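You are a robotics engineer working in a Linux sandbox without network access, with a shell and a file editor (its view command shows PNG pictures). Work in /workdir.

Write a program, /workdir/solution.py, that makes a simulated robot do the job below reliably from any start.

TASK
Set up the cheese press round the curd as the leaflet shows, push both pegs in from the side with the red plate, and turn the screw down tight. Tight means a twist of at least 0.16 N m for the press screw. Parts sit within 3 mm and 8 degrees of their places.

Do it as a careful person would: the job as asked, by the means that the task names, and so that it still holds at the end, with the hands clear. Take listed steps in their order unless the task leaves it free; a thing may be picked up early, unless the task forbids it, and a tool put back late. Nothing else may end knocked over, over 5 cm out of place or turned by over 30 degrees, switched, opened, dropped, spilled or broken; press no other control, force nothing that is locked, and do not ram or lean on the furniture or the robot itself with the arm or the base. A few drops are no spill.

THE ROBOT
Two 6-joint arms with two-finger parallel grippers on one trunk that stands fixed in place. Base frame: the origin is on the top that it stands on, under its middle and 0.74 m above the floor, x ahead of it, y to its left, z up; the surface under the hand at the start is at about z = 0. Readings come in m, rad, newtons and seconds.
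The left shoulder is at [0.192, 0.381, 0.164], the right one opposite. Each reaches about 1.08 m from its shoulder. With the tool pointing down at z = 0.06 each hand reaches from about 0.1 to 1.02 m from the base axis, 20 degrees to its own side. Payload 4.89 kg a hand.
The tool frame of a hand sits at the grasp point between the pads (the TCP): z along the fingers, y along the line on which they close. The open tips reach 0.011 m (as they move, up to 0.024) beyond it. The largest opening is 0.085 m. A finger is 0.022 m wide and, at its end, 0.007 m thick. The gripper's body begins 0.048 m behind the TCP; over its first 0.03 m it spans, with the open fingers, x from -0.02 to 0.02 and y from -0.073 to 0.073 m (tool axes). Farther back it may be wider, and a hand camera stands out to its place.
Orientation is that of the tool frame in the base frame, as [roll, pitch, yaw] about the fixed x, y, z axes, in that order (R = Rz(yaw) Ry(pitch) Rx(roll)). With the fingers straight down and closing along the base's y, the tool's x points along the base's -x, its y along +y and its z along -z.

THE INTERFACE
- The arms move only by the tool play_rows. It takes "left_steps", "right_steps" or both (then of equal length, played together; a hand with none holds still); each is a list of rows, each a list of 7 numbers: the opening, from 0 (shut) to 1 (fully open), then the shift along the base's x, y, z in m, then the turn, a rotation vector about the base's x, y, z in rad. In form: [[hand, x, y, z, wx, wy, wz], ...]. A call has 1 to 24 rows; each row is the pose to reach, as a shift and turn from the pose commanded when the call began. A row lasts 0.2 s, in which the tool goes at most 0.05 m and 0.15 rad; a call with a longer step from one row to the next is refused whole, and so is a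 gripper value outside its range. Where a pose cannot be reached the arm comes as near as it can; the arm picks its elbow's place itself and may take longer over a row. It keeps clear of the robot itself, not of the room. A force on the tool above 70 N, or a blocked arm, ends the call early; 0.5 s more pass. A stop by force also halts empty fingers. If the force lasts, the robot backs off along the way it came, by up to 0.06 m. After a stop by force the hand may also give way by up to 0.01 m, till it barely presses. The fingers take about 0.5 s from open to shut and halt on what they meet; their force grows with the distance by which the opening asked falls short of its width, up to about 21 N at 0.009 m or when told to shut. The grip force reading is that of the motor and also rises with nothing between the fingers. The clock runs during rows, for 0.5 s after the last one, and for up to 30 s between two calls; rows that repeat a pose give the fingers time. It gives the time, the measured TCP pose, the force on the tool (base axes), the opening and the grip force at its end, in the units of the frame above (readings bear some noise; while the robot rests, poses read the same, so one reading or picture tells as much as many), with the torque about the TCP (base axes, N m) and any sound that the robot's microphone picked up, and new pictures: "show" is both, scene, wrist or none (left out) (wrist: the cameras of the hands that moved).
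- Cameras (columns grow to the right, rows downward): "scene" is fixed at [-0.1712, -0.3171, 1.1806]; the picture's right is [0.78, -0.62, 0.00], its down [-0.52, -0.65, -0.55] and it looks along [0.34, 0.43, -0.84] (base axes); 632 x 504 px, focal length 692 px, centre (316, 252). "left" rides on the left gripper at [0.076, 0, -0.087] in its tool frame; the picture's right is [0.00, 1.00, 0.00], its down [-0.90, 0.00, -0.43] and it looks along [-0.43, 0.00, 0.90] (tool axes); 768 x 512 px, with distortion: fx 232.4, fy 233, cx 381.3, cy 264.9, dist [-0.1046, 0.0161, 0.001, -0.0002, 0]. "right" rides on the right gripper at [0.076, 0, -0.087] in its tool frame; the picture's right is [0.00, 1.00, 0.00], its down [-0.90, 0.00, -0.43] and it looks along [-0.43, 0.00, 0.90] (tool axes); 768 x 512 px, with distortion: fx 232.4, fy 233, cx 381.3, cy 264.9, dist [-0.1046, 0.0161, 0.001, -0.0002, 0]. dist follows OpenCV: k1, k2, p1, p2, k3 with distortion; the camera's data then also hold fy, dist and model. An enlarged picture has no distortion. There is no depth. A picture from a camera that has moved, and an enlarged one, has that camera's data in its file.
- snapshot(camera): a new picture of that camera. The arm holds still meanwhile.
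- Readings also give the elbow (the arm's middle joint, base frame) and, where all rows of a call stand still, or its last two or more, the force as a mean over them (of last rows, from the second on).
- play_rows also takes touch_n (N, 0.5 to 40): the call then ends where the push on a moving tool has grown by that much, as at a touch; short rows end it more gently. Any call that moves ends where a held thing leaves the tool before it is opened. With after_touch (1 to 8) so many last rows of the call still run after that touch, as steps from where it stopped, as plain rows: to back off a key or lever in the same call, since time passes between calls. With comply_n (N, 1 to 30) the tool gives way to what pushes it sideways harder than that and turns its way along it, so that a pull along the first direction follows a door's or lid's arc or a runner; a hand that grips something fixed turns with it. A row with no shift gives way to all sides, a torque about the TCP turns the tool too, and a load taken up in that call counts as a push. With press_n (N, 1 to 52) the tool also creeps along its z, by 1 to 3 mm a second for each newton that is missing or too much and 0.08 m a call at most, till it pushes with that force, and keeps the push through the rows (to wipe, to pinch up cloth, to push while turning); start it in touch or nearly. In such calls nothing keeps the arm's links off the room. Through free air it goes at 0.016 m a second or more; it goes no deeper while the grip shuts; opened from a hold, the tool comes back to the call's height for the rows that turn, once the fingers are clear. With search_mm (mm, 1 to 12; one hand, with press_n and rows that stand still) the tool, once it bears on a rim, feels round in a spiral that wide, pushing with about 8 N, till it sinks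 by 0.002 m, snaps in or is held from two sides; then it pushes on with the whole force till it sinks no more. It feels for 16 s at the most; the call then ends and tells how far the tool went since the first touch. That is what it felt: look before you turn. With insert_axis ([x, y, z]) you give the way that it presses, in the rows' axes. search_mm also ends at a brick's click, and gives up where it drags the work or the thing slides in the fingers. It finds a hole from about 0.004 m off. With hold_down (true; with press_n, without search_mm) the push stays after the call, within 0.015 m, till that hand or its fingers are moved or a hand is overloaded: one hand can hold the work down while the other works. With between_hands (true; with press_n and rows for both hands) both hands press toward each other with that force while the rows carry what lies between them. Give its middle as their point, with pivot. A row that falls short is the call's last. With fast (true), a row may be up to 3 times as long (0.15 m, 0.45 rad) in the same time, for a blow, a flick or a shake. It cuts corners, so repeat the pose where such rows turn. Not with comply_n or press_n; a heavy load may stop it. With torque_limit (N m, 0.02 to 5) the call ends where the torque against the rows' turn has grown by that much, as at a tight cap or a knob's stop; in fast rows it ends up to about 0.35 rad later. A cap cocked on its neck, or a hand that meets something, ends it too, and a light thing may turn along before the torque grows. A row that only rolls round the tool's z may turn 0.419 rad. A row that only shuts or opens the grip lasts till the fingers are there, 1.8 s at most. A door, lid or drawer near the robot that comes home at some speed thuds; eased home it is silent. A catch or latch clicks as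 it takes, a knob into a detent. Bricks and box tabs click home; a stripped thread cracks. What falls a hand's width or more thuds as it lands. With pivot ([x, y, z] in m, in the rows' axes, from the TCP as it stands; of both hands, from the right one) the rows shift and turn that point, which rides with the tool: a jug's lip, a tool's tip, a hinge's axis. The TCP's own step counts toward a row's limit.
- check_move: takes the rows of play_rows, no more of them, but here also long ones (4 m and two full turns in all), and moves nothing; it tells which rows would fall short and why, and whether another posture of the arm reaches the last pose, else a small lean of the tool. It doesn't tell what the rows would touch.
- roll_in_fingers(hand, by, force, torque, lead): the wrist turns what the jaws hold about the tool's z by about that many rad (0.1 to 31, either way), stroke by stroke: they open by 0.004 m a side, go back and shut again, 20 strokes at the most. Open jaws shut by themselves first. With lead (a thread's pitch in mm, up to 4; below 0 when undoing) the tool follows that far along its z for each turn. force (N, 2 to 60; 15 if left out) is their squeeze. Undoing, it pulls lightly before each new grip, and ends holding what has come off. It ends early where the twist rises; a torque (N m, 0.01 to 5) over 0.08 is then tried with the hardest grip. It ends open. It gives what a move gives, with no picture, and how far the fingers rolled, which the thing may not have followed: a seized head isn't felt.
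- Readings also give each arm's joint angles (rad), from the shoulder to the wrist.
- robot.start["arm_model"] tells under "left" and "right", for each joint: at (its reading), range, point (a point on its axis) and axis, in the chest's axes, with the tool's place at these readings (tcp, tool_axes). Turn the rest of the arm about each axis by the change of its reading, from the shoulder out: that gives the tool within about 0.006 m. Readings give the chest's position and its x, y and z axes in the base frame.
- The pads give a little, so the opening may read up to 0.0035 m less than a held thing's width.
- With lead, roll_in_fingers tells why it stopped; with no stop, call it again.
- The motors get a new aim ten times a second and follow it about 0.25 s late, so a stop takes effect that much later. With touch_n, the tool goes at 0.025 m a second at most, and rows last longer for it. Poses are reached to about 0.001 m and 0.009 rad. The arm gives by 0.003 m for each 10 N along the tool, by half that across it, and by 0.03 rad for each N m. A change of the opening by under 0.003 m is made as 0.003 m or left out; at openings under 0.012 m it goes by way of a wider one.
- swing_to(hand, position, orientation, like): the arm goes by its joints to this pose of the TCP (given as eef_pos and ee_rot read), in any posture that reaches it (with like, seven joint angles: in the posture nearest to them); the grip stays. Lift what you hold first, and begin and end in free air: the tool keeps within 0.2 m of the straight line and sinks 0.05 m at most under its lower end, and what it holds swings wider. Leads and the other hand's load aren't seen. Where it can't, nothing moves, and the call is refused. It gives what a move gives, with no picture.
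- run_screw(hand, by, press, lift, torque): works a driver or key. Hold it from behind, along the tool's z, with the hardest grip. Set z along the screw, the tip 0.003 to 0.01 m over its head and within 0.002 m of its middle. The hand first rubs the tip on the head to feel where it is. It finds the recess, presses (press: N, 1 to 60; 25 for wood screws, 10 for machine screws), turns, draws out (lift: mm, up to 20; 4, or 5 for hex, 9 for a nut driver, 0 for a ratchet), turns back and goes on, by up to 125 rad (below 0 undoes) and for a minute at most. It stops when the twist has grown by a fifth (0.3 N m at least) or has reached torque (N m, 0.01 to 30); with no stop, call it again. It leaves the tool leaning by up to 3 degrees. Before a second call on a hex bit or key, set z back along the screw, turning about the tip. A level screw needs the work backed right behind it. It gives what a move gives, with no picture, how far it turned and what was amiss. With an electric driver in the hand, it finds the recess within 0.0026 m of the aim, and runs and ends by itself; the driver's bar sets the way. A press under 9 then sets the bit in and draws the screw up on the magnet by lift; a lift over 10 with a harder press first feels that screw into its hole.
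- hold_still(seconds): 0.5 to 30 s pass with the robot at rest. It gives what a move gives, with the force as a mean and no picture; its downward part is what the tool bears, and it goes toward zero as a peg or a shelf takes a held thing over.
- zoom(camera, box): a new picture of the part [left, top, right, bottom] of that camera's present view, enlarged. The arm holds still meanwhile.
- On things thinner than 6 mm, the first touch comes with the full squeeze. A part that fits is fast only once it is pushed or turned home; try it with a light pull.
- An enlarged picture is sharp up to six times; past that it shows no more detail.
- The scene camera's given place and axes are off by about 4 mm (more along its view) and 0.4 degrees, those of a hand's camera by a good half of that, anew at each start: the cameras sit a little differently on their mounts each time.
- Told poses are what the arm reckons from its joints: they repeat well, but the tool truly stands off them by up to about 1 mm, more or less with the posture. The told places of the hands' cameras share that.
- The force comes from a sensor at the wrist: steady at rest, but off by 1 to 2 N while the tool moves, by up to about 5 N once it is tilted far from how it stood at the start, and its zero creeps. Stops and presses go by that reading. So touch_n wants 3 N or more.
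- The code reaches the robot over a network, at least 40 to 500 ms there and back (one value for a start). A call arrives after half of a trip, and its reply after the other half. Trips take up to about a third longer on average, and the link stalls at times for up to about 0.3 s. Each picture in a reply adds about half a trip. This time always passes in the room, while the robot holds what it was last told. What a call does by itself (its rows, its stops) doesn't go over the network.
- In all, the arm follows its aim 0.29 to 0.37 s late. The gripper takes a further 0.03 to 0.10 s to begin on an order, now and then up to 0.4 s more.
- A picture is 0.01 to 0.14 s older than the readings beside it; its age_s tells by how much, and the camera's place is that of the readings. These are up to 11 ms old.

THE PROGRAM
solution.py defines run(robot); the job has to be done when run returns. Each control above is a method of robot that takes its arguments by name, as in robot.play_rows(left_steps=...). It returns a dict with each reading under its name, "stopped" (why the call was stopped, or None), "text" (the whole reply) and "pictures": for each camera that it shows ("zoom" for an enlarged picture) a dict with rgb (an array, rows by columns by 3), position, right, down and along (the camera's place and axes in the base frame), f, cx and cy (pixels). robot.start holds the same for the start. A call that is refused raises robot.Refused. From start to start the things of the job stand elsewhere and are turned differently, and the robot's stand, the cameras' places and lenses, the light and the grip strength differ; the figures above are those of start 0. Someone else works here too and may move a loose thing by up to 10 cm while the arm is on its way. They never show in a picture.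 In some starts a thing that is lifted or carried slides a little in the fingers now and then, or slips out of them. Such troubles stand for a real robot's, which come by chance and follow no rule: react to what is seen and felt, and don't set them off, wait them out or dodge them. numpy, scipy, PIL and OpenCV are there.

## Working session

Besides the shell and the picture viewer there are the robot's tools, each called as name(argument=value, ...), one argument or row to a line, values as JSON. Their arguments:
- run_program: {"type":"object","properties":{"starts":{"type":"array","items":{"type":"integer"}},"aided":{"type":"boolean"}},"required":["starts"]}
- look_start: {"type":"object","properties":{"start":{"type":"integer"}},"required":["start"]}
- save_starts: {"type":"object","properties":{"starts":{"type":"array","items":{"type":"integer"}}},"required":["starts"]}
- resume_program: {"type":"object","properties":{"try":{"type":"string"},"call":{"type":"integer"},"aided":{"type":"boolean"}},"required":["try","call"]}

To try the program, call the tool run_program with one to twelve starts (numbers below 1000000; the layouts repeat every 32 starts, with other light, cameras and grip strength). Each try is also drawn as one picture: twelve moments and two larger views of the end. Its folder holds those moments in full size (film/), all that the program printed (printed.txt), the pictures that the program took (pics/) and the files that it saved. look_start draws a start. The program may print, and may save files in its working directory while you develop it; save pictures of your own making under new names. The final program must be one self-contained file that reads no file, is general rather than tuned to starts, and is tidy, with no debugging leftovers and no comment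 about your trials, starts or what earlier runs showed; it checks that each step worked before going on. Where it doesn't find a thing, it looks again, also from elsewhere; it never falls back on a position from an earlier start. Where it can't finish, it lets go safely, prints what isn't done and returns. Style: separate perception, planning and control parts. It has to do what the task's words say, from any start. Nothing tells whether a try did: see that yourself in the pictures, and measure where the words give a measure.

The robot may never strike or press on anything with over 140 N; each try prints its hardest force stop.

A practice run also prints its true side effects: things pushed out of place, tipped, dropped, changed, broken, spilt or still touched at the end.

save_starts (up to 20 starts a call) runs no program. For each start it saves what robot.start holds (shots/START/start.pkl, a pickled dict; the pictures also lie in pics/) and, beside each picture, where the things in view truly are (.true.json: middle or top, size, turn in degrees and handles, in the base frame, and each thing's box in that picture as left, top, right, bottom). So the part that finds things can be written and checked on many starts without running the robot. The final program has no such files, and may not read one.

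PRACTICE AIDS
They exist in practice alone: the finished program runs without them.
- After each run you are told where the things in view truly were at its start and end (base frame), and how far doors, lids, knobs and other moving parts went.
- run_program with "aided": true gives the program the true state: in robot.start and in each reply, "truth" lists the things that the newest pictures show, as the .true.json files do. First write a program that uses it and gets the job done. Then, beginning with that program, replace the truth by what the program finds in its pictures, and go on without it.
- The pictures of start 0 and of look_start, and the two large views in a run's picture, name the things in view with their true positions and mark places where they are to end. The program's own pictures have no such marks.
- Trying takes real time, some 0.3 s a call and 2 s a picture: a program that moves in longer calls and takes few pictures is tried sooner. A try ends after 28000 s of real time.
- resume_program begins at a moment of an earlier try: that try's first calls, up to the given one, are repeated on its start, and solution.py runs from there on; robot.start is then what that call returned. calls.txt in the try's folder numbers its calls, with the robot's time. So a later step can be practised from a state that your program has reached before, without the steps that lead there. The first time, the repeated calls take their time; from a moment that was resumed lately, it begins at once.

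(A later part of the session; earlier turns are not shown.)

```bash
cd /workdir && cat src/30_camera.py src/34_finder.py
```

```text
# ======================================================================================
# Perception: pictures, and fitting the models' edges to them
# ======================================================================================


# Ranges of warmth, greenness and brightness, as logarithms relative to the table's colour.
COLOURS = {"table": ((-0.14, 0.17), (-0.05, 0.05), (-1.0, 0.6)), "blue": ((-2, -0.14), (-0.12, 0.06), (-3, 1)),
           "green": ((-2, 0.1), (0.12, 1), (-2, 1)), "red": ((0.3, 3), (-1, -0.13), (-2, 1)),
           "wood": ((0.42, 1.3), (0.005, 0.17), (-1.0, 1)), "brass": ((0.35, 3), (0.0, 0.5), (-1.4, 1)),
           "brown": ((0.48, 1.4), (-0.12, -0.005), (-1.6, 0.1)), "cream": ((0.36, 0.72), (0.0, 0.09), (-0.6, 1)),
           "white": ((0.17, 0.5), (-0.04, 0.03), (-0.9, 1)), "paper": ((0.2, 0.7), (-0.04, 0.07), (-0.3, 1)),
           "steel": ((0.15, 0.62), (-0.045, 0.035), (-2, 1)), "black": ((-0.1, 0.58), (-0.08, 0.05), (-3, -0.55))}
COLOUR_SOFTNESS = (0.1, 0.025, 0.2)


def tints_of(rgb):
    r, g, b = np.moveaxis(np.log(np.asarray(rgb, np.float32) + 10), -1, 0)
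    return np.stack([r - b, g - (r + b) / 2, (r + g + b) / 3], -1)


def likeness(tints, colour):
    """How well tints go with a colour, from 0 to 1."""
    (low, high), soft = np.float32(COLOURS[colour]).T, np.float32(COLOUR_SOFTNESS)
    a, b, c = np.moveaxis(np.clip(np.minimum(tints - low, high - tints) / soft + 0.5, 0, 1), -1, 0)
    return a * b * c


class Camera:
    """A hand's camera: its lens, how it truly sits on its mount, and the tint in which it shows the table."""

    def __init__(self, picture):
        self.size = np.array(picture["rgb"].shape[1::-1])
        self.lens = np.array([[picture["f"], 0, picture["cx"]], [0, picture.get("fy", picture["f"]), picture["cy"]], [0, 0, 1]])
        self.distortion = np.array(picture.get("dist", np.zeros(5)), float)
        self.correction = np.eye(4)
        self.doubt = np.array([2.5 * MM] * 3 + [0.004] * 3)
        self.samples = []
        self.learn_table(picture["rgb"])

    def box_round(self, points):
        """The part of the plain picture to enlarge: round points in the mount's frame, or else all that is clear of the fingers."""
        low, high = self.size * [0.125, 0], self.size * [0.875, 0.75]
        if points is not None:
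            points = np.maximum(apply(inverse(self.correction), points), [-np.inf, -np.inf, 0.01])
            pixels = cv2.projectPoints(points, np.zeros(3), np.zeros(3), self.lens, self.distortion)[0][:, 0]
            low, high = np.clip([pixels.min(0), pixels.max(0)], 0, self.size)
        half = self.size * np.clip(((high - low) / self.size).max(), 1 / 6, 1) / 2
        middle = np.clip((low + high) / 2, half, self.size - half)
        return [int(round(v)) for v in (*(middle - half), *(middle + half))]

    def learn_table(self, rgb):
        tints = tints_of(rgb[::6, ::6]).reshape(-1, 3)
        self.samples.append(tints[(tints[:, 0] < -0.1) & (tints[:, 2] > 4.2)])

    def table_tint(self, tints):
        """The table's tint in one picture, whose exposure is its own."""
        table = np.median(np.vstack(self.samples), 0)
        tints = tints[::4, ::4].reshape(-1, 3)
        alike = (np.abs(tints - table) < (0.08, 0.03, 0.8)).all(1)
        return np.float32([*table[:2], np.percentile(tints[alike, 2], 60) if alike.mean() > 0.03 else table[2]])


class View:
    """One undistorted picture with its camera, the tools' poses and the robot's shapes at that moment."""

    def __init__(self, picture, camera, told, tools, screens):
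        self.rgb = np.ascontiguousarray(picture["rgb"], np.uint8)
        self.camera, self.told, self.tools, self.screens = camera, told, tools, screens
        self.lens = np.array([[picture["f"], 0, picture["cx"] - 0.5], [0, picture["f"], picture["cy"] - 0.5], [0, 0, 1]])
        self.size = np.array(self.rgb.shape[1::-1])
        self.levels = {}

    @property
    def pose(self):
        return self.told @ self.camera.correction

    @property
    def eye(self):
        return self.pose[:3, 3]

    @cached_property
    def tints(self):
        tints = tints_of(cv2.GaussianBlur(self.rgb, (0, 0), 0.8))
        return tints - self.camera.table_tint(tints)

    @cached_property
    def unscreened(self):
        """A mask of the pixels that show no part of the robot."""
        columns, rows = np.meshgrid(*[np.arange(3.5, n, 8) for n in self.size])
        rays = unit(np.stack([columns, rows, 1 + 0 * rows], -1).reshape(-1, 3) @ (self.pose[:3, :3] @ np.linalg.inv(self.lens)).T)
        far = np.minimum(self.eye[2] / np.maximum(-rays[:, 2], 1e-3), 0.85)[:, None]
        robot = hidden(self.eye + far * rays, self.eye, self.screens) | hidden(self.eye + 0.16 * rays, self.eye, self.screens)
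        robot = cv2.dilate(robot.reshape(rows.shape).astype(np.float32), np.ones((3, 3)))
        return 1 - cv2.resize(robot, tuple(self.size), interpolation=cv2.INTER_LINEAR).round()

    def project(self, points):
        """Pixel positions of points; far outside the picture for those behind the camera."""
        p = apply(inverse(self.pose), points) @ self.lens.T
        return np.where(p[..., 2:] > 0.01, p[..., :2] / np.maximum(p[..., 2:], 0.01), -1e4)

    def shows(self, pixels, border=2):
        return np.all((pixels >= border) & (pixels <= self.size - 1 - border), -1)

    def colours_at(self, pixels, blur):
        """Colours at an array of pixel positions, in the picture smoothed by about `blur` pixels."""
        level = max(0, int(round(2 * np.log2(max(blur, 0.7) / 0.7))))
        if level not in self.levels:
            self.levels[level] = cv2.GaussianBlur(self.rgb.astype(np.float32), (0, 0), 0.7 * 2 ** (level / 2))
        return cv2.remap(self.levels[level], pixels.astype(np.float32), None, cv2.INTER_LINEAR,
                         borderMode=cv2.BORDER_REPLICATE)


class Guess:
    """A body's pose, in the base frame or in the frame of the tool that carries it.

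    `doubt` holds the spreads of its shift and turn along the axes of `pivot`."""

    def __init__(self, body, T, doubt, pivot=None, carrier=None):
        self.body, self.T, self.carrier = body, T, carrier
        self.doubt = np.asarray(doubt, float)
        self.pivot = shift(apply(T, body.middle)) if pivot is None else pivot
        self.moved = np.zeros(6)
        self.support, self.seen = 0.0, 0.0

    def carried(self, view, T):
        return view.tools[self.carrier] @ T if self.carrier else T

    def move(self, step):
        self.T = self.pivot @ shift(step[:3]) @ turn(step[3:]) @ inverse(self.pivot) @ self.T
        self.pivot = self.pivot @ shift(step[:3])
        self.moved += step


Probes = namedtuple("Probes", "point slope weight scale offsets strength")


def probe_edges(view, body, T, screens, span):
    """Look for edges in the picture, up to `span` to each side of the body's visible outline."""
    outline = body.outline(apply(inverse(T), view.eye))
    point, tangent, normal = apply(T, outline.point), outline.tangent @ T[:3, :3].T, outline.normal @ T[:3, :3].T
    keep = view.shows(view.project(point), 4)
    keep[keep] = ~hidden(point[keep] + 0.3 * MM * normal[keep], view.eye, [(body, T)] + screens)
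    if keep.sum() < 4:
        return None
    point, tangent, weight = point[keep], tangent[keep], outline.weight[keep]
    pixel = view.project(point)
    motion = np.stack([(view.project(point + 1e-5 * axis) - pixel) / 1e-5 for axis in np.eye(3)], -1)
    along = np.einsum("nij,nj->ni", motion, tangent)
    across = unit(along)[:, ::-1] * [1, -1]
    slope = np.einsum("ni,nij->nj", across, motion)
    scale = np.linalg.norm(slope, axis=1)
    weight = weight * np.clip(np.linalg.norm(along, axis=1) / scale, 0, 1)

    reach = max(span * np.median(scale), 4.0)
    stride = max(reach / 24, 0.5)
    ticks = np.arange(-int(reach / stride) - 2, int(reach / stride) + 3) * stride
    rung = unit(along) * max(stride, min(0.4 * MM * np.median(scale), 2.5))
    profile = sum(view.colours_at((pixel + k * rung)[:, None] + ticks[:, None] * across[:, None], stride)
                  for k in (-1, 0, 1)) / 3
    profile = np.log(profile + 25)
    change = (profile[:, 2:] - profile[:, :-2]) / (2 * stride) * max(stride, 1.0)
    bright = change.mean(-1)
    contrast = np.sqrt(bright ** 2 + 3 * np.sum((change - bright[..., None]) ** 2, -1))
    before, here, after = contrast[:, :-2], contrast[:, 1:-1], contrast[:, 2:]
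    peaks = np.where((here > before) & (here >= after), here, 0)
    best = np.argsort(-peaks, axis=1)[:, :6]
    before, here, after, peaks = (np.take_along_axis(a, best, 1) for a in (before, here, after, peaks))
    offsets = ticks[2:-2][best] + stride * np.clip(0.5 * (after - before) / (2 * here - before - after + 1e-9), -1, 1)
    strength = peaks ** 2 / (peaks ** 2 + 0.025 ** 2) * np.sqrt(peaks / (peaks.max(1, keepdims=True) + 1e-9))
    return Probes(point, slope, weight, scale, offsets, strength)


def twist_slopes(probes, pivot):
    """How each probe's edge moves in the picture with a shift and turn along the pivot's axes."""
    lever = np.cross(probes.point - pivot[:3, 3], probes.slope)
    return np.hstack([probes.slope @ pivot[:3, :3], lever @ pivot[:3, :3]])


def fit_edges(guesses, views, scenery=(), spans=(6 * MM, 2.5 * MM, MM), cameras=()):
    """Move the guesses (and correct the given cameras) till their edges meet those in the views.

    Each guess is left with `support`, the share of its outline that was found."""
    doubt = np.concatenate([g.doubt for g in guesses] + [c.doubt for c in cameras])
    corrected = np.zeros(6 * len(cameras))
    for span in spans:
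        found, rows, owner = [], [], []
        for view, (i, guess) in itertools.product(views, enumerate(guesses)):
            screens = [(g.body, g.carried(view, g.T)) for g in guesses if g is not guess] + list(scenery) + view.screens
            probes = probe_edges(view, guess.body, guess.carried(view, guess.T), screens, span)
            if probes is not None:
                row = np.zeros((len(probes.point), len(doubt)))
                row[:, 6 * i:6 * i + 6] = twist_slopes(probes, guess.carried(view, guess.pivot))
                if view.camera in cameras:
                    column = 6 * (len(guesses) + cameras.index(view.camera))
                    row[:, column:column + 6] = -twist_slopes(probes, view.pose)
                found.append(probes)
                rows.append(row)
                owner += [i] * len(row)
        if not found:
            for guess in guesses:
                guess.support = guess.seen = 0.0
            return guesses
        probes, slopes, owner = join(found), np.vstack(rows), np.array(owner)
        moved = np.concatenate([g.moved for g in guesses] + [corrected])
        noise = np.hypot(0.4 * MM * probes.scale, 1.0)
        step = np.zeros(len(doubt))
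        for width in np.geomspace(0.6 * span, 0.15 * span, 14):
            sigma = np.maximum(width * probes.scale, 0.9)
            share = probes.strength * np.exp(-0.5 * ((probes.offsets - (slopes @ step)[:, None]) / sigma[:, None]) ** 2)
            total = share.sum(1)
            target = np.sum(share * probes.offsets, 1) / (total + 1e-12)
            weight = probes.weight * total / (total + 0.15) / (noise ** 2 + sigma ** 2)
            step = np.linalg.solve((slopes.T * weight) @ slopes + np.diag(doubt ** -2),
                                   slopes.T @ (weight * target) - moved * doubt ** -2)
        miss = np.abs(probes.offsets - (slopes @ step)[:, None]) / np.maximum(0.5 * MM * probes.scale, 1.2)[:, None]
        met = np.max(np.minimum(1.5 * probes.strength, 1) * np.exp(-0.5 * miss ** 4), 1)
        for i, guess in enumerate(guesses):
            guess.move(step[6 * i:6 * i + 6])
            weight = probes.weight[owner == i]
            guess.seen = weight.sum()
            guess.support = float(weight @ met[owner == i] / (guess.seen + 5))
        corrected += step[6 * len(guesses):]
        for camera, change in zip(cameras, step[6 * len(guesses):].reshape(-1, 6)):
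            camera.correction = camera.correction @ shift(change[:3]) @ turn(change[3:])
    return guesses


def colour_votes(kind, T, view, scenery):
    """For the points of a thing's surface that a view should show: their colours, and how well the view agrees."""
    points, normals, colours = skin_of(kind)
    points, normals = apply(T, points), normals @ T[:3, :3].T
    pixels = view.project(points)
    shown = view.shows(pixels) & (np.sum(normals * unit(view.eye - points), 1) > 0.25) & colours.astype(bool)
    shown[shown] = ~hidden(points[shown] + MM * normals[shown], view.eye, [(BODIES[kind], T)] + scenery + view.screens)
    columns, rows = np.round(pixels[shown]).astype(int).T
    tints, colours = view.tints[rows, columns], colours[shown]
    votes = np.zeros(len(colours))
    for colour in set(colours):
        votes[colours == colour] = likeness(tints[colours == colour], colour)
    return colours, votes


def colour_match(kind, T, views, scenery):
    """The share of a thing's surface that has the right colour in the views."""
    votes = np.concatenate([colour_votes(kind, T, view, scenery)[1] for view in views])
    return votes.sum() / (len(votes) + 2)
# ======================================================================================
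# Perception: finding things on the table
# ======================================================================================

Sighting = namedtuple("Sighting", "kind T score support", defaults=(0.0, 0.0))

# A sighting with a score over SURE needs no second thought; one under DOUBTFUL is not believed.
SURE, DOUBTFUL = 0.75, 0.5


def silhouette(view, sighting, grow=2):
    """A mask of the pixels that a thing covers, grown a little."""
    mask = np.zeros(view.size[::-1], np.float32)
    for solid in BODIES[sighting.kind].solids:
        pixels = view.project(apply(sighting.T, solid.hull))
        pixels = np.round(pixels[pixels[:, 0] > -1e4]).astype(np.int32)
        if solid.colour and len(pixels):
            cv2.fillConvexPoly(mask, cv2.convexHull(pixels), 1)
    return cv2.dilate(mask, np.ones((2 * grow + 1, 2 * grow + 1)))


def unexplained(view, known):
    """A mask of the pixels that show neither the robot nor a known thing in its own colours."""
    mask = view.unscreened.copy()
    for sighting in known:
        covered = silhouette(view, sighting) > 0
        colours = {solid.colour for solid in BODIES[sighting.kind].solids if solid.colour}
        mask[covered] *= 0 if "paper" in colours else 1 - np.max([likeness(view.tints[covered], c) for c in colours], 0)
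    return mask


class Layers:
    """Level slices of the space over a part of the table, coloured as the unmasked parts of views show them."""

    def __init__(self, views, masks, low, high, cell=3 * MM):
        self.views, self.masks, self.low, self.cell = views, masks, np.asarray(low, float), cell
        self.shape = tuple(np.round((high - self.low) / cell).astype(int))
        self.pictures, self.sheets = {None: masks}, {}

    def summed(self, pictures, z):
        """One picture for each view, laid on the level z and added up."""
        cells = np.array([[0, self.cell, self.low[0]], [self.cell, 0, self.low[1]], [0, 0, z], [0, 0, 1]])
        return sum(cv2.warpPerspective(picture, view.lens @ inverse(view.pose)[:3] @ cells, self.shape[::-1],
                                       flags=cv2.INTER_LINEAR | cv2.WARP_INVERSE_MAP)
                   for view, picture in zip(self.views, pictures))

    def sheet(self, colour, level):
        """For each cell of a level: the share of the views that show this colour there (None: their number)."""
        if colour not in self.pictures:
            self.pictures[colour] = [mask * likeness(view.tints, colour) for view, mask in zip(self.views, self.masks)]
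        if (colour, level) not in self.sheets:
            total = self.summed(self.pictures[colour], level * self.cell)
            self.sheets[colour, level] = (total / (self.sheet(None, level) + 0.2) if colour else total).astype(np.float16)
        return self.sheets[colour, level]

    @cached_property
    def table(self):
        """A mask of the cells that belong to the table: the floor beyond its edges has the colour of the kit's wood."""
        bare = np.argwhere(ndimage.binary_opening(self.sheet("table", 0) > 0.5, np.ones((4, 4))))
        mask = np.zeros(self.shape, np.uint8)
        if len(bare):
            cv2.fillConvexPoly(mask, cv2.convexHull(bare[:, ::-1].astype(np.int32)), 1)
        return mask > 0

    def match(self, template, cells, yaw):
        """How well a template fits with its middle over each of the cells."""
        points, colours, weights = template
        steps = np.round(apply(turn(Z, yaw), points) / self.cell).astype(int)
        score = np.zeros(len(cells[0]), np.float32)
        for (i, j, level), colour, weight in zip(steps, colours, weights):
            flat = (cells[0] + i) * self.shape[1] + cells[1] + j
            score += np.float32(weight) * self.sheet(colour, level).take(flat, mode="clip")
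        return score


def template_of(kind, rest):
    """Points that should show the thing's colours (weights over 0) and points beside it that should not."""
    points, normals, colours = (a[skin_of(kind)[2].astype(bool)] for a in skin_of(kind))
    reach = np.clip(BODIES[kind].radius / 8, 6 * MM, 0.02)
    points, normals = apply(rest, points), normals @ rest[:3, :3].T
    inside, beside = points - MM * normals, points + reach * unit(normals * [1, 1, 0])
    clear = cKDTree(points[:, :2]).query(beside[:, :2])[0] > 0.7 * reach
    groups = [(inside, np.flatnonzero(normals[:, 2] > -0.45), 1.0), (beside, np.flatnonzero(clear), -0.7)]
    rng = np.random.default_rng(0)
    groups = [(p, rng.permutation(chosen)[:60], weight) for p, chosen, weight in groups]
    return (np.vstack([p[chosen] for p, chosen, _ in groups]), np.concatenate([colours[chosen] for _, chosen, _ in groups]),
            np.concatenate([np.full(len(chosen), weight / max(len(chosen), 1)) for _, chosen, weight in groups]))


def candidates(layers, kind, rest, count):
    """Rough sightings: the poses of this way of resting that go best with the colours."""
    body, template = BODIES[kind], template_of(kind, rest)
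    points, colours, weights = template
    k = np.argmin(np.hypot(points[:, 0], points[:, 1]) + (weights < 0) + (colours != Counter(colours).most_common(1)[0][0]))
    spread_by = int(np.hypot(*points[k, :2]) / layers.cell) + 1
    likely = ndimage.maximum_filter(layers.sheet(colours[k], round(points[k, 2] / layers.cell)) > 0.4, 2 * spread_by + 3)
    stride = max(1, int(body.radius / 0.06))
    cells = tuple(stride * c for c in np.nonzero((likely & layers.table)[::stride, ::stride]))
    if not len(cells[0]):
        return []
    upright = abs(rest[2, 2]) > 0.99
    span = 2 * np.pi / (FOLDS.get(kind, np.inf) if upright else 1)
    width = np.hypot(points[:, 0], points[:, 1]).max()
    yaws = np.linspace(0, span, max(1, int(span * width / (2.2 * stride * layers.cell))), endpoint=False)
    scores = np.array([layers.match(template, cells, yaw) for yaw in yaws])
    places = np.column_stack(cells) * layers.cell + layers.low
    found = []
    while len(found) < count and scores.max() > 0.3:
        a, c = np.unravel_index(np.argmax(scores), scores.shape)
        found.append(Sighting(kind, shift(*places[c], 0) @ turn(Z, yaws[a]) @ rest, scores[a, c]))
        alike = np.abs(wrap(yaws - yaws[a])) < (4 if upright and kind != "rest" else 2.2)
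        scores[np.ix_(alike, np.linalg.norm(places - places[c], axis=1) < 0.7 * width + 0.01)] = 0
    return found


def resting_guess(kind, T, spread=0.01, give=1.0):
    """A guess that a thing is about here and rests as it does now; `give` loosens its height and lean."""
    body, axis = BODIES[kind], T[:3, 2]
    middle = apply(T, body.middle)
    if abs(axis[2]) > 0.9:
        spin = 1e-4 if kind not in FOLDS and kind != "screw" else 0.2
        lean = 1e-5 if kind == "base" else 0.004 * give
        return Guess(body, T, [spread, spread, 0.7 * MM * give, lean, lean, spin], shift(*middle[:2], lowest_point(kind, T)))
    roll = 0.3 if kind == "screw" else 0.004 * give
    return Guess(body, T, [0.7 * MM * give, spread, spread, 0.2, 0.008 * give, roll], frame(middle, axis, Z))


def nearest_views(views, kind, T, scenery, count=5):
    """The views that show a thing best."""
    points = apply(T, skin_of(kind)[0][::len(skin_of(kind)[0]) // 12])

    def merit(view):
        pixels = view.project(points)
        shown = view.shows(pixels, 5)
        shown[shown] = view.unscreened[tuple(pixels[shown].astype(int).T[::-1])] > 0
        shown[shown] = ~hidden(points[shown], view.eye, scenery)
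        return shown.mean() ** 2 * view.lens[0, 0] / np.linalg.norm(view.eye - points.mean(0)) * (shown.mean() > 0.3)

    merits = np.array([merit(view) for view in views])
    return [views[i] for i in np.argsort(-merits)[:count] if merits[i] > 0]


def judge(kind, guess, views, scenery, spans):
    """Fits a guess to the views; the score tells how well the thing's edges and colours then agree."""
    if not views:
        return Sighting(kind, guess.T)
    fit_edges([guess], views, scenery, spans)
    return Sighting(kind, guess.T, guess.support * colour_match(kind, guess.T, views, scenery) ** 0.5, guess.support)


def settle(kind, T, views, scenery, spread=0.01, give=1.0):
    """Fits a resting thing to the views, from a pose that is off by about `spread`."""
    spans = (7 * MM, 3 * MM, 1.5 * MM) if spread > 5 * MM else (2 * spread + MM, 2 * MM, MM)
    return judge(kind, resting_guess(kind, T, spread, give), views, scenery, spans)


def best_of(sightings):
    return max(sightings, key=lambda sighting: sighting.score)


def unless_bettered(sighting, others, margin=0.02):
    """A sighting, or the best of the others if that is clearly better."""
    return best_of([sighting] + [other for other in others if other.score > sighting.score + margin])


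def track(kind, T, views, scenery, spread, give=1.0):
    """Fits a resting thing that most likely is still where it was."""
    stayed = judge(kind, resting_guess(kind, T, spread, give), views, scenery, (1.5 * MM, MM))
    return unless_bettered(stayed, [settle(kind, T, views, scenery, spread, give)])


def fit_held(kind, T, tool, gap, views, scenery):
    """Fits a part that was held at the pose T; it may since have slid or swung between the fingers."""
    pads = tool @ shift(0, 0, 0.01)
    doubt = np.array([2 * MM, 0.5 * MM, MM, 0.008, 0.04, 0.02])
    squeeze = tool @ np.diag([1, max(gap / CURD_WIDTH, 0.8) if kind == "curd" else 1, 1, 1]) @ inverse(tool)

    def fit(start, loose=1.0, spans=(4 * MM, 2 * MM, MM)):
        sighting = judge(kind, Guess(BODIES[kind], squeeze @ start, loose * doubt, pads), views, scenery, spans)
        P = inverse(squeeze) @ sighting.T
        return sighting._replace(T=frame(P[:3, 3], P[:3, 2], P[:3, 0]))

    best = fit(T)
    if kind == "screw":
        best = best_of([best] + [fit(T @ tipped(degrees, Z)) for degrees in (15, 30, 45)])
    if best.score < SURE:
        slides = [shift(MM * np.array(v)) for v in ((0, 0, 0), (0, 0, 6), (0, 0, 13), (7, 0, 0), (-7, 0, 0))]
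        swings = [turn(Y, angle) for angle in (0.07, -0.07, 0.16, -0.16, 0.3, -0.3)]
        other = best_of(fit(pads @ slip @ inverse(pads) @ T, 3.0, (7 * MM, 3 * MM)) for slip in slides + swings)
        best = unless_bettered(best, [fit(other.T)], 0.05)
    return best


def polish(sighting, views, scenery):
    """The best fit among a sighting and the poses that look much like it, propped-up ones included."""
    kind, best = sighting.kind, sighting
    views = nearest_views(views, kind, sighting.T, scenery)
    turns = {"post": (90, 45, 135) if sighting.T[2, 2] > 0.9 else (90,), "screw": (20, 40)}.get(kind, ())
    for degrees in turns:
        T = sighting.T @ tipped(degrees, Z)
        best = best_of([best, settle(kind, T, views, scenery)])
    propped = settle(kind, best.T, views, scenery, give=12)
    if propped.score > best.score + 0.06 and lowest_point(kind, propped.T) > -3 * MM:
        best = propped
    if kind == "base":
        best = max((best._replace(T=best.T @ turn(Z, a)) for a in (0, np.pi)), key=lambda s: red_plate_votes(s.T, views))
    return best


def red_plate_votes(T, views):
    """How much speaks for the base's red plate being where this pose has it."""
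    votes = [colour_votes("base", T, view, []) for view in views]
    return sum(np.sum(agreed[colours == "red"] - 0.3) for colours, agreed in votes)


def overlap(a, b):
    """How much two sighted things would stand in each other, from 0 to 1."""
    def share(p, q):
        points = apply(inverse(q.T) @ p.T, skin_of(p.kind)[0] - MM * skin_of(p.kind)[1])
        return np.mean(BODIES[q.kind].depth(points, MM) < 0)

    return max(share(a, b), share(b, a))


def find_things(views, wanted, known, low, high, least, propped=False):
    """Looks for things of the wanted kinds within a rectangle, flat on the table or else propped up on the known ones."""
    missing, found, fitted = Counter(wanted), [], []
    layers = Layers(views, [unexplained(view, known) for view in views], low, high)
    scenery = [(BODIES[sighting.kind], sighting.T) for sighting in known]
    for kind, count in missing.items():
        rough = [sighting for rest in (perches_of(kind) if propped else rests_of(kind))
                 for sighting in candidates(layers, kind, rest, count + 1)]
        rough = (s for s in sorted(rough, key=lambda s: -s.score) if not any(overlap(s, other) > 0.3 for other in known))
        for _, T, *_ in itertools.islice(rough, 16):
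            fitted.append(settle(kind, T, nearest_views(views, kind, T, scenery, 4), scenery, give=30 if propped else 1))
    for sighting in sorted(fitted, key=lambda sighting: -sighting.score):
        if missing[sighting.kind] and sighting.score > least - 0.2 and all(overlap(sighting, o) < 0.1 for o in known + found):
            sighting = polish(sighting, views, scenery + [(BODIES[other.kind], other.T) for other in found])
            if sighting.score > least:
                found.append(sighting)
                missing[sighting.kind] -= 1
    return found


def map_table(views, known, low, high, cell):
    """Where the table ends on the left, and over each cell the height of whatever unknown thing stands there."""
    masks = [view.unscreened * np.maximum(likeness(view.tints, "table"),
                                          1 - np.max([silhouette(view, sighting, 3) for sighting in known], 0)) for view in views]
    layers = Layers(views, masks, low, high, cell)
    seen, bare = layers.sheet(None, 0) > 0.9, layers.sheet("table", 0) > 0.5
    edge = np.flatnonzero(bare.sum(0) > 0.3 * seen.sum(0) + 10).max()
    heights = np.zeros(layers.shape)
    for level in range(1, int(0.28 / cell)):
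        count, table = layers.sheet(None, level).astype(float), layers.sheet("table", level)
        filled = table * (count + 0.2) < np.maximum(0.5, 0.12 * count)
        if level == 1:
            standing = ndimage.binary_opening(filled & (count > 1.5), np.ones((2, 2)))
            standing[:, edge - 2:] = standing[:int((-0.05 - low[0]) / cell)] = False
            near = ndimage.binary_dilation(standing, iterations=2)
        standing &= filled
        heights[standing | (near & filled & (count > 2.5) & (level * cell < 0.09))] = (level + 0.5) * cell
    return low[1] + edge * cell, heights + 0.005 * (heights > 0)
```

```bash
cd /workdir && cat src/40_scene.py src/50_kinematics.py src/52_routes.py
```

```text
# ======================================================================================
# Perception: what is known of the table
# ======================================================================================

OPEN_PADS = Body([Block((-0.011, 0.04255, -0.027), (0.011, 0.04915, 0.0104), place=turn(Z, a)) for a in (0, np.pi)],
                 spacing=1.5 * MM)


class Thing:
    """A thing of a known kind. T is its pose, or None while it is in a hand or its whereabouts are unknown.

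    A part that sits in the press is `fitted`; `side` then tells the two posts and the two pegs apart."""

    def __init__(self, kind):
        self.kind, self.body = kind, BODIES[kind]
        self.T, self.held, self.fitted, self.side = None, False, False, 0

    @property
    def middle(self):
        return apply(self.T, self.body.middle)

    @property
    def corners(self):
        return corners_of(self.body, self.T)


class Scene:
    """The kit's parts, the other known things, and a map of whatever else stands on the table."""

    LOW, HIGH, CELL = np.array([-0.1, -0.95, 0.0]), np.array([0.7, 0.9, 0.4]), 0.005
    WALL = 0.715

    def __init__(self, bases):
        self.parts = [Thing(kind) for kind in KIT]
        self.bystanders = [Thing(kind) for kind in BYSTANDERS]
        self.base = self.parts[0]
        self.bases, self.stand = bases, stand_capsules(bases)
        self.left_edge = 0.45
        self.heights = self.clutter = None

    def known(self, ignore=()):
        return [thing for thing in self.parts + self.bystanders if thing.T is not None and thing not in ignore]

    def scenery(self, ignore=()):
        return [(thing.body, thing.T) for thing in self.known(ignore)]

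    def of_kind(self, *kinds):
        return [thing for thing in self.parts + self.bystanders if thing.kind in kinds]

    def missing(self):
        return [part for part in self.parts if part.T is None and not part.held]

    def loose(self):
        return [part for part in self.parts[1:] if part.T is not None and not part.fitted]

    def fitted(self, kind, side=0):
        return next((part for part in self.parts if part.fitted and part.kind == kind and part.side == side), None)

    def press(self):
        return [self.base] + [part for part in self.parts if part.fitted]

    def move_press(self, T):
        """Puts the base at a new pose, together with all that sits on it."""
        change = T @ inverse(self.base.T)
        for part in self.press():
            part.T = change @ part.T

    def distance(self, points, within, ignore=()):
        """How far points are from things, the wall and the doorway beside the table; a lower bound beyond `within`."""
        flat = points.reshape(-1, 3)
        within = np.broadcast_to(within, points.shape[:-1]).ravel()
        free = np.minimum(self.WALL - flat[:, 0], np.maximum(flat[:, 0] - 0.03, self.left_edge + 0.12 - flat[:, 1]))
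        low = np.flatnonzero(flat[:, 2] < 0.29 + within)
        if self.clutter is not None:
            cells = (flat[low] - self.LOW) / self.CELL
            free[low] = np.minimum(free[low], ndimage.map_coordinates(self.clutter, cells.T, order=1, mode="nearest"))
        for thing in self.known(ignore):
            offset = flat[low] - thing.middle
            near = low[np.einsum("ij,ij->i", offset, offset) < (thing.body.radius + within[low]) ** 2]
            if len(near):
                free[near] = np.minimum(free[near], thing.body.depth(apply(inverse(thing.T), flat[near]), within[near]))
        return free.reshape(points.shape[:-1])

    # ---- finding things anew

    def find(self, things, views, least, low=LOW, high=HIGH, propped=False):
        """Looks in the views for those of the things whose whereabouts are unknown."""
        things = [thing for thing in things if thing.T is None and not thing.held]
        kinds = [thing.kind for thing in things]
        for sighting in find_things(views, kinds, self.known(), low[:2], high[:2], least, propped) if things else ():
            next(thing for thing in things if thing.kind == sighting.kind and thing.T is None).T = sighting.T

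    def take_stock(self, views):
        """Finds all things in views of the whole table: first the plainest, which serve to align the cameras."""
        for thing in self.known():
            thing.T = None
        self.find(self.of_kind("base", "hoop", "dish", "drainer", "holder", "saucer"), views, 0.58)
        landmarks = {thing: resting_guess(thing.kind, thing.T) for thing in self.known()}
        if len(landmarks) > 2:
            fit_edges(list(landmarks.values()), views, (), (5 * MM, 2.5 * MM, 1.5 * MM), list({view.camera for view in views}))
        for thing, guess in landmarks.items():
            thing.T = guess.T
        self.find(self.of_kind("leaflet", "beam", "base"), views, 0.55)
        for least in (0.65, 0.52):
            self.find(self.parts + self.bystanders, views, least)
        self.map_rest(views)

    def map_rest(self, views):
        """Maps the table's left edge and all that is not among the known things."""
        self.left_edge, heights = map_table(views, self.known(), self.LOW[:2], self.HIGH[:2], self.CELL)
        self.set_clutter(heights)

    def set_clutter(self, heights):
        """Takes heights over the table's cells as obstacles, except where known things stand."""
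        covered = np.zeros(heights.shape, np.uint8)
        for thing in self.known():
            cells = np.round((apply(thing.T, skin_of(thing.kind)[0]) - self.LOW) / self.CELL).astype(np.int32)
            cv2.fillConvexPoly(covered, cv2.convexHull(cells[:, [1, 0]].copy()), 1)
        self.heights = np.where(ndimage.binary_dilation(covered, iterations=3), 0, heights)
        solid = np.arange(0, self.HIGH[2], self.CELL) < self.heights[..., None]
        self.clutter = ((ndimage.distance_transform_edt(~solid) - 0.5) * self.CELL).astype(np.float32) if solid.any() else None

    # ---- keeping known things up to date

    def refit(self, thing, views, spread=0.01, give=1.0, load=(), least=DOUBTFUL):
        """Fits a thing from its last pose, keeps the result if it is believable, and gives its score."""
        give *= 6 if leans(thing.kind, thing.T) and not thing.fitted else 1
        scenery, moves = self.scenery([thing]) + list(load), []
        if thing.kind == "screw":
            moves = [tipped(degrees, Z) for degrees in (15, 30, 45)]
        elif thing.kind == "peg" and thing.fitted:
            moves = [shift(k * 0.005 * Z) for k in range(-4, 5) if k]
        sighting = unless_bettered(track(thing.kind, thing.T, views, scenery, spread, give),
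                                   [settle(thing.kind, thing.T @ move, views, scenery, spread, give) for move in moves])
        score = max(sighting.score, sighting.support - 0.3)
        if score > least:
            if thing is self.base:
                self.move_press(sighting.T)
            thing.T = sighting.T
        return score

    def relocate(self, thing, views):
        """Looks for a loose thing at and near its last pose; tells whether it was found."""
        scenery, middle = self.scenery([thing]), thing.middle[:2]
        best = best_of([polish(settle(thing.kind, thing.T, views, scenery), views, scenery)]
                       + find_things(views, [thing.kind], self.known([thing]), middle - 0.25, middle + 0.25, DOUBTFUL))
        if best.score > DOUBTFUL:
            thing.T = best.T
        return best.score > DOUBTFUL

    def relocate_press(self, views, load=()):
        """Looks for the base, with all that sits on it, at and near its last pose; tells whether it was found."""
        last, others = self.base.T, self.known(self.press())
        riders = [(part.body, inverse(last) @ part.T) for part in self.press()[1:]]
        layers = Layers(views, [unexplained(view, others) for view in views], last[:2, 3] - 0.3, last[:2, 3] + 0.3)

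        def fit(T, *spreads):
            for spread in spreads:
                scenery = self.scenery(self.press()) + list(load) + [(body, T @ rider) for body, rider in riders]
                sighting = track("base", T, views, scenery, spread)
                T = sighting.T
            return sighting

        starts = [T if T[:3, 0] @ last[:3, 0] > 0 else T @ turn(Z, np.pi)
                  for _, T, *_ in candidates(layers, "base", rests_of("base")[0], 4)]
        best = unless_bettered(fit(last, 0.003), [fit(T, 0.01, 0.003) for T in [last] + starts])
        if best.score > DOUBTFUL:
            self.move_press(best.T)
        return best.score > DOUBTFUL

    def calibrate(self, camera, carrier, views):
        """Fits a camera's mount to views of the base and of the open pads; tells whether the result is sound."""
        before = camera.correction
        base = resting_guess("base", self.base.T)
        pads = Guess(OPEN_PADS, np.eye(4), [0.4 * MM, 0.1 * MM, 0.5 * MM, 0.002, 0.002, 0.002], np.eye(4), carrier)
        fit_edges([base, pads], views, self.scenery([self.base]), (6 * MM, 3 * MM, 1.5 * MM, MM, 0.6 * MM), [camera])
        if base.support < SURE:
            camera.correction = before
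            return False
        self.move_press(base.T)
        return True

    def review(self, views, low=LOW, high=HIGH):
        """Brings up to date what fresh views show of a region: things may have been moved, knocked or dropped."""
        def showing(thing):
            near = nearest_views(views, thing.kind, thing.T, self.scenery([thing]), 4)
            return near if len(near) > 1 and np.all((thing.middle > low) & (thing.middle < high)) else []

        def colours_agree(thing, least):
            return colour_match(thing.kind, thing.T, showing(thing), self.scenery([thing])) > least

        if self.base.T is not None and showing(self.base) and self.refit(self.base, showing(self.base), 0.003, least=SURE) < SURE:
            self.relocate_press(views)
        for part in self.press()[:0:-1]:
            covered = part.kind in ("drainer", "curd", "follower") and part is not self.press()[-1]
            if covered or not showing(part):
                continue
            if part.kind in ("beam", "peg", "screw"):
                self.refit(part, showing(part), 0.002, 3 if part.kind == "screw" else 0.5)
            if not colours_agree(part, 0.25) and track(part.kind, part.T, showing(part), self.scenery([part]), MM).support < 0.45:
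                part.T, part.fitted = None, False
        doubted = {}
        for thing in self.known(self.press()):
            if showing(thing) and self.refit(thing, showing(thing)) < 0.6:
                doubted[thing] = thing.T if colours_agree(thing, 0.5) else None
                thing.T = None
        for least, propped in ((0.65, False), (0.6, True), (0.52, False)):
            self.find(self.missing() + [thing for thing in doubted if thing in self.bystanders], views, least, low, high, propped)
        for thing, T in doubted.items():
            if thing.T is None and T is not None and all(overlap(Sighting(thing.kind, T), o) < 0.1 for o in self.known()):
                thing.T = T
        if self.heights is not None:
            self.set_clutter(self.heights)
# ======================================================================================
# Planning: kinematics
# ======================================================================================


class Kinematics:
    """Closed-form kinematics of one arm; the left arm is the mirror image of the right."""

    JOINTS = [0, 1, 3, 4, 5, 6]

    def __init__(self, model, chest):
        point = np.array(model["point"])[self.JOINTS] + chest
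        axis = np.array(model["axis"])[self.JOINTS]
        self.mirror = np.array([1.0, np.sign(axis[0, 2]), 1.0])
        self.limits = np.array(model["range"])[self.JOINTS] + [0.04, -0.04]
        self.base = point[0]
        across = axis[1] * self.mirror[1]
        self.shoulder_offset, self.elbow_offset, _, self.wrist_offset = (point[1:5] - self.base) @ across
        self.upper_arm = np.linalg.norm(np.cross(point[2] - point[1], across))
        self.forearm = np.linalg.norm(np.cross(point[3] - point[2], across))
        self.wrist = abs((point[5] - point[4]) @ axis[4])
        self.hand = abs((np.array(model["tcp"]) + chest - point[4]) @ axis[5])

    def chain(self, q):
        """For rows of joint angles: named points and directions of the arm, and the tool's poses."""
        q = np.atleast_2d(q)
        cos, sin = (lambda a: np.cos(a)[:, None]), (lambda a: np.sin(a)[:, None])
        out, side = cos(q[:, 0]) * X + sin(q[:, 0]) * Y, cos(q[:, 0]) * Y - sin(q[:, 0]) * X
        pitch, lean = q[:, 1] + q[:, 2] - q[:, 3], q[:, 4] - np.pi / 2
        link = cos(pitch) * out - sin(pitch) * Z
        tool_z = -cos(lean) * (sin(pitch) * out + cos(pitch) * Z) - sin(lean) * side
        tool_x = -cos(q[:, 5]) * link - sin(q[:, 5]) * np.cross(tool_z, link)
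        elbow = self.upper_arm * (sin(q[:, 1]) * out + cos(q[:, 1]) * Z)
        wrist = elbow + self.forearm * (sin(q[:, 1] + q[:, 2]) * out + cos(q[:, 1] + q[:, 2]) * Z)
        knuckle = wrist + self.wrist_offset * side + self.wrist * link
        side, link, tool_z, tool_x, elbow, wrist, knuckle = (
            v * self.mirror for v in (side, link, tool_z, tool_x, elbow, wrist, knuckle))
        T = np.tile(np.eye(4), (len(q), 1, 1))
        T[:, :3] = np.stack([tool_x, np.cross(tool_z, tool_x), tool_z, self.base + knuckle + self.hand * tool_z], -1)
        return dict(side=side, link=link, elbow=self.base + elbow, wrist=self.base + wrist,
                    knuckle=self.base + knuckle, tool=T)

    def forward(self, q):
        return self.chain(q)["tool"][0]

    def solve(self, poses):
        """Joint angles, elbow up, for one or more tool poses; NaN where there are none."""
        T = np.reshape(poses, (-1, 4, 4))
        tool_x, tool_z = T[:, :3, 0] * self.mirror, T[:, :3, 2] * self.mirror
        knuckle = (T[:, :3, 3] - self.base) * self.mirror - self.hand * tool_z
        dot = lambda a, b: np.sum(a * b, -1)
        with np.errstate(invalid="ignore", divide="ignore"):
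            pan = wrap(np.arctan2(knuckle[:, 1], knuckle[:, 0])
                       - np.arcsin(self.wrist_offset / np.hypot(knuckle[:, 0], knuckle[:, 1])))
            out = np.outer(np.cos(pan), X) + np.outer(np.sin(pan), Y)
            lean = np.arcsin(np.clip(-dot(tool_z, np.cross(Z, out)), -1, 1))
            pitch = np.arctan2(-dot(tool_z, out), -tool_z[:, 2])
            link = np.cos(pitch)[:, None] * out - np.outer(np.sin(pitch), Z)
            wrist = knuckle - self.wrist * link
            roll = np.arctan2(-dot(tool_x, np.cross(tool_z, link)), -dot(tool_x, link))
        q = self.from_polar(np.column_stack([pan, dot(wrist, out), wrist[:, 2], pitch, lean, roll]))
        return q if np.ndim(poses) == 3 else q[0]

    def to_polar(self, q):
        """A posture as pan, the wrist's reach and height, and the hand's pitch, lean and roll."""
        lengths, angles = np.array([self.upper_arm, self.forearm]), np.array([q[1], q[1] + q[2]])
        return np.array([q[0], lengths @ np.sin(angles), lengths @ np.cos(angles), q[1] + q[2] - q[3],
                         q[4] - np.pi / 2, q[5]])

    def from_polar(self, rows):
        pan, far, high, pitch, lean, roll = rows.T
        with np.errstate(invalid="ignore"):
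            elbow = np.arccos((far ** 2 + high ** 2 - self.upper_arm ** 2 - self.forearm ** 2)
                              / (2 * self.upper_arm * self.forearm))
            shoulder = np.arctan2(far, high) - np.arctan2(self.forearm * np.sin(elbow),
                                                          self.upper_arm + self.forearm * np.cos(elbow))
            q = np.column_stack([pan, shoulder, elbow, shoulder + elbow - pitch, lean + np.pi / 2, roll])
            allowed = np.all((q > self.limits[:, 0]) & (q < self.limits[:, 1]), 1) & (np.abs(pan) < 2.2)
            regular = (elbow > 0.3) & (elbow < 2.76) & (np.abs(lean) < 1.25) & (far + self.wrist * np.cos(pitch) > 0.09)
        q[~(allowed & regular)] = np.nan
        return q

    def sweep(self, a, b):
        """Closely spaced joint angles from one polar posture to another."""
        travel = np.abs(b - a) @ [max(a[1], b[1]) + 0.2, 1, 1, 0.35, 0.35, 0.12]
        return self.from_polar(a + np.linspace(0, 1, int(travel / 0.012) + 2)[:, None] * (b - a))
# ======================================================================================
# Planning: clearance and routes
# ======================================================================================

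Load = namedtuple("Load", "thing T")


@lru_cache(None)
def load_spheres(kind):
    points = BODIES[kind].skin(7 * MM)[0]
    points = points[np.linspace(0, len(points) - 1, min(len(points), 140)).astype(int)]
    return np.column_stack([points, np.zeros(len(points)), np.full(len(points), 0.5 * MM)])


class Mover:
    """One arm with a given opening and load, checked against the scene."""

    LINK_SPHERES = (4, 12, 4, 12, 5, 4, 4)
    LINK_MARGINS = np.repeat([0.004, 0.01, 0.012, 0.012, 0.012, 0.012, 0.012], LINK_SPHERES)

    def __init__(self, scene, kinematics, gap, load=None, ignore=(), others=()):
        self.scene, self.kinematics, self.others = scene, kinematics, list(others)
        self.ignore = set(ignore) | ({load.thing} if load else set())
        self.hand = hand_spheres(round(gap / MM))
        self.robot_spheres = sum(self.LINK_SPHERES) + len(self.hand)
        if load:
            carried = load_spheres(load.thing.kind)
            self.hand = np.vstack([self.hand, np.column_stack([apply(load.T, carried[:, :3]), carried[:, 3:]])])

    def spheres(self, q):
        """Centres (pose, sphere, 3), radii and margins of the spheres that stand for arm, hand and load."""
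        centres, radii = [], []
        for (start, end, radius), n in zip(arm_capsules(self.kinematics, q), self.LINK_SPHERES):
            centres.append(start[:, None] + np.linspace(0, 1, n)[:, None] * (end - start)[:, None])
            radii += [radius] * n
        tool = self.kinematics.chain(q)["tool"]
        centres.append(np.einsum("nij,sj->nsi", tool[:, :3, :3], self.hand[:, :3]) + tool[:, None, :3, 3])
        return (np.concatenate(centres, 1), np.append(radii, self.hand[:, 3]),
                np.append(self.LINK_MARGINS, self.hand[:, 4]))

    def room(self, q, floor=1.0):
        """For rows of joint angles: the room left beyond the margins; that over the table counts `floor` times."""
        q = np.atleast_2d(q)
        room = np.full(len(q), -1.0)
        usable = ~np.isnan(q).any(1)
        if not usable.any():
            return room
        centres, radii, margins = self.spheres(q[usable])
        needed = radii + margins
        free = self.scene.distance(centres, needed + 0.03, self.ignore) - needed
        free = np.minimum(free, floor * (centres[..., 2] - needed))
        links = np.cumsum(self.LINK_SPHERES)
        berthed = np.where(np.arange(len(radii)) < self.robot_spheres, 1.0, 0.3)
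        for capsule in self.scene.stand + self.others:
            first = 0 if capsule in self.others else links[2]
            free[:, first:] = np.minimum(free, capsule.depth(centres) - needed - berthed * capsule.berth)[:, first:]
        inner, outer = slice(0, links[1]), slice(links[4], None)
        between = np.linalg.norm(centres[:, outer, None] - centres[:, None, inner], axis=-1)
        free[:, outer] = np.minimum(free[:, outer], (between - radii[inner]).min(2) - (needed + berthed * OWN_BERTH)[outer])
        forearm, hand = slice(links[2], links[3]), slice(links[6], None)
        between = np.linalg.norm(centres[:, hand, None] - centres[:, None, forearm][:, :, 3::2], axis=-1)
        free[:, hand] = np.minimum(free[:, hand], between.min(2) - radii[links[2]] - needed[hand])
        room[usable] = free.min(1)
        return room

    def room_on(self, lines, leeway=0.0):
        """The least room on each line of tool poses; negative also where a joint would have to jump."""
        q = self.kinematics.solve(lines.reshape(-1, 4, 4)).reshape(*lines.shape[:2], 6)
        room = np.where(np.abs(np.diff(q, axis=1, prepend=q[:, :1])).max((1, 2)) < 0.5, 1.0, -1.0)
        for steps in (q[:, :1], q[:, 1:]):
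            live = room >= 0
            if live.any() and steps.shape[1]:
                found = self.room(steps[live].reshape(-1, 6), 8).reshape(live.sum(), -1)
                room[live] = np.minimum(room[live], found.min(1) + leeway)
        return room

    def route(self, start, goal, spare=(0.02, 0.008, 0.0), thorough=True):
        """Legs (arrays of joint angles) that lead from one posture to another, low and with room to spare."""
        k = self.kinematics
        end_room = self.room([start, goal])

        def clear(legs, wanted):
            q = np.vstack(legs)
            if np.isnan(q).any():
                return False
            tool = k.chain(q)["tool"][:, :3, 3]
            limit = np.full(len(q), wanted)
            for end, room in zip((0, -1), end_room):
                away = np.linalg.norm(tool - tool[end], axis=1) + 0.1 * np.abs(q - q[end]).max(1)
                limit = np.minimum(limit, min(room, 0.004) - MM + 0.2 * np.maximum(away - 0.03, 0))
            return all((self.room(q[s]) >= limit[s]).all() for s in (slice(3, None, 6), slice(None)))

        def raised(c, high, far=None):
            c = c.copy()
            c[2] = max(c[2], high)
            c[1] = min(c[1] if far is None else far, np.sqrt(max(0.79 ** 2 - c[2] ** 2, 0)))
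            return c

        def candidates(a, b):
            heights = min(a[2], b[2]) + np.array([0.04, 0.08, 0.12, 0.16, 0.2, 0.25, 0.3, 0.36])
            for high in heights:
                yield [a, raised(a, high), raised(b, high), b]
            for high, far in itertools.product(heights[1::2], (0.35, 0.5, 0.22)):
                yield [a, raised(a, high), raised(a, high, far), raised(b, high, far), raised(b, high), b]
            rng = np.random.default_rng(0)
            for _ in range(40 * thorough):
                via = raised(a + rng.uniform(-0.2, 1.2, 6) * (b - a), rng.uniform(0.25, 0.5), rng.uniform(0.2, 0.6))
                yield [a, raised(a, a[2] + rng.uniform(0, 0.25)), via, raised(b, b[2] + rng.uniform(0, 0.25)), b]

        ends = k.to_polar(start), k.to_polar(goal)
        exits = [self.clear_above(end) for end in ends]
        for wanted in spare:
            for corners in itertools.chain([ends], candidates(*exits)):
                corners = [ends[0], *corners, ends[1]]
                legs = [k.sweep(c, d) for c, d in zip(corners, corners[1:]) if np.abs(c - d).max() > 1e-4]
                if not legs or clear(legs, wanted):
                    return legs
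        return None

    def clear_above(self, polar):
        """A polar posture itself if the hand can rise from it, or else the nearest one beside it from which it can."""
        steps = [np.zeros(6)] + [size * np.array([pan, far, 0, 0, 0, 0]) for size in (0.04, 0.08, 0.14)
                                 for pan, far in ((0, 1), (0, -1), (2, 0), (-2, 0), (1.5, 1), (-1.5, 1), (1.5, -1), (-1.5, -1))]
        least = min(self.room(self.kinematics.from_polar(polar[None]))[0], 0.004) - MM
        for step in steps:
            rise = np.array([0, 0, np.clip(0.35 - polar[2], 0, 0.16), 0, 0, 0])
            way = np.vstack([np.linspace(polar, polar + step, 6), np.linspace(polar + step, polar + step + rise, 7)])
            if self.room(self.kinematics.from_polar(way)).min() >= least:
                return polar + step
        return polar
```

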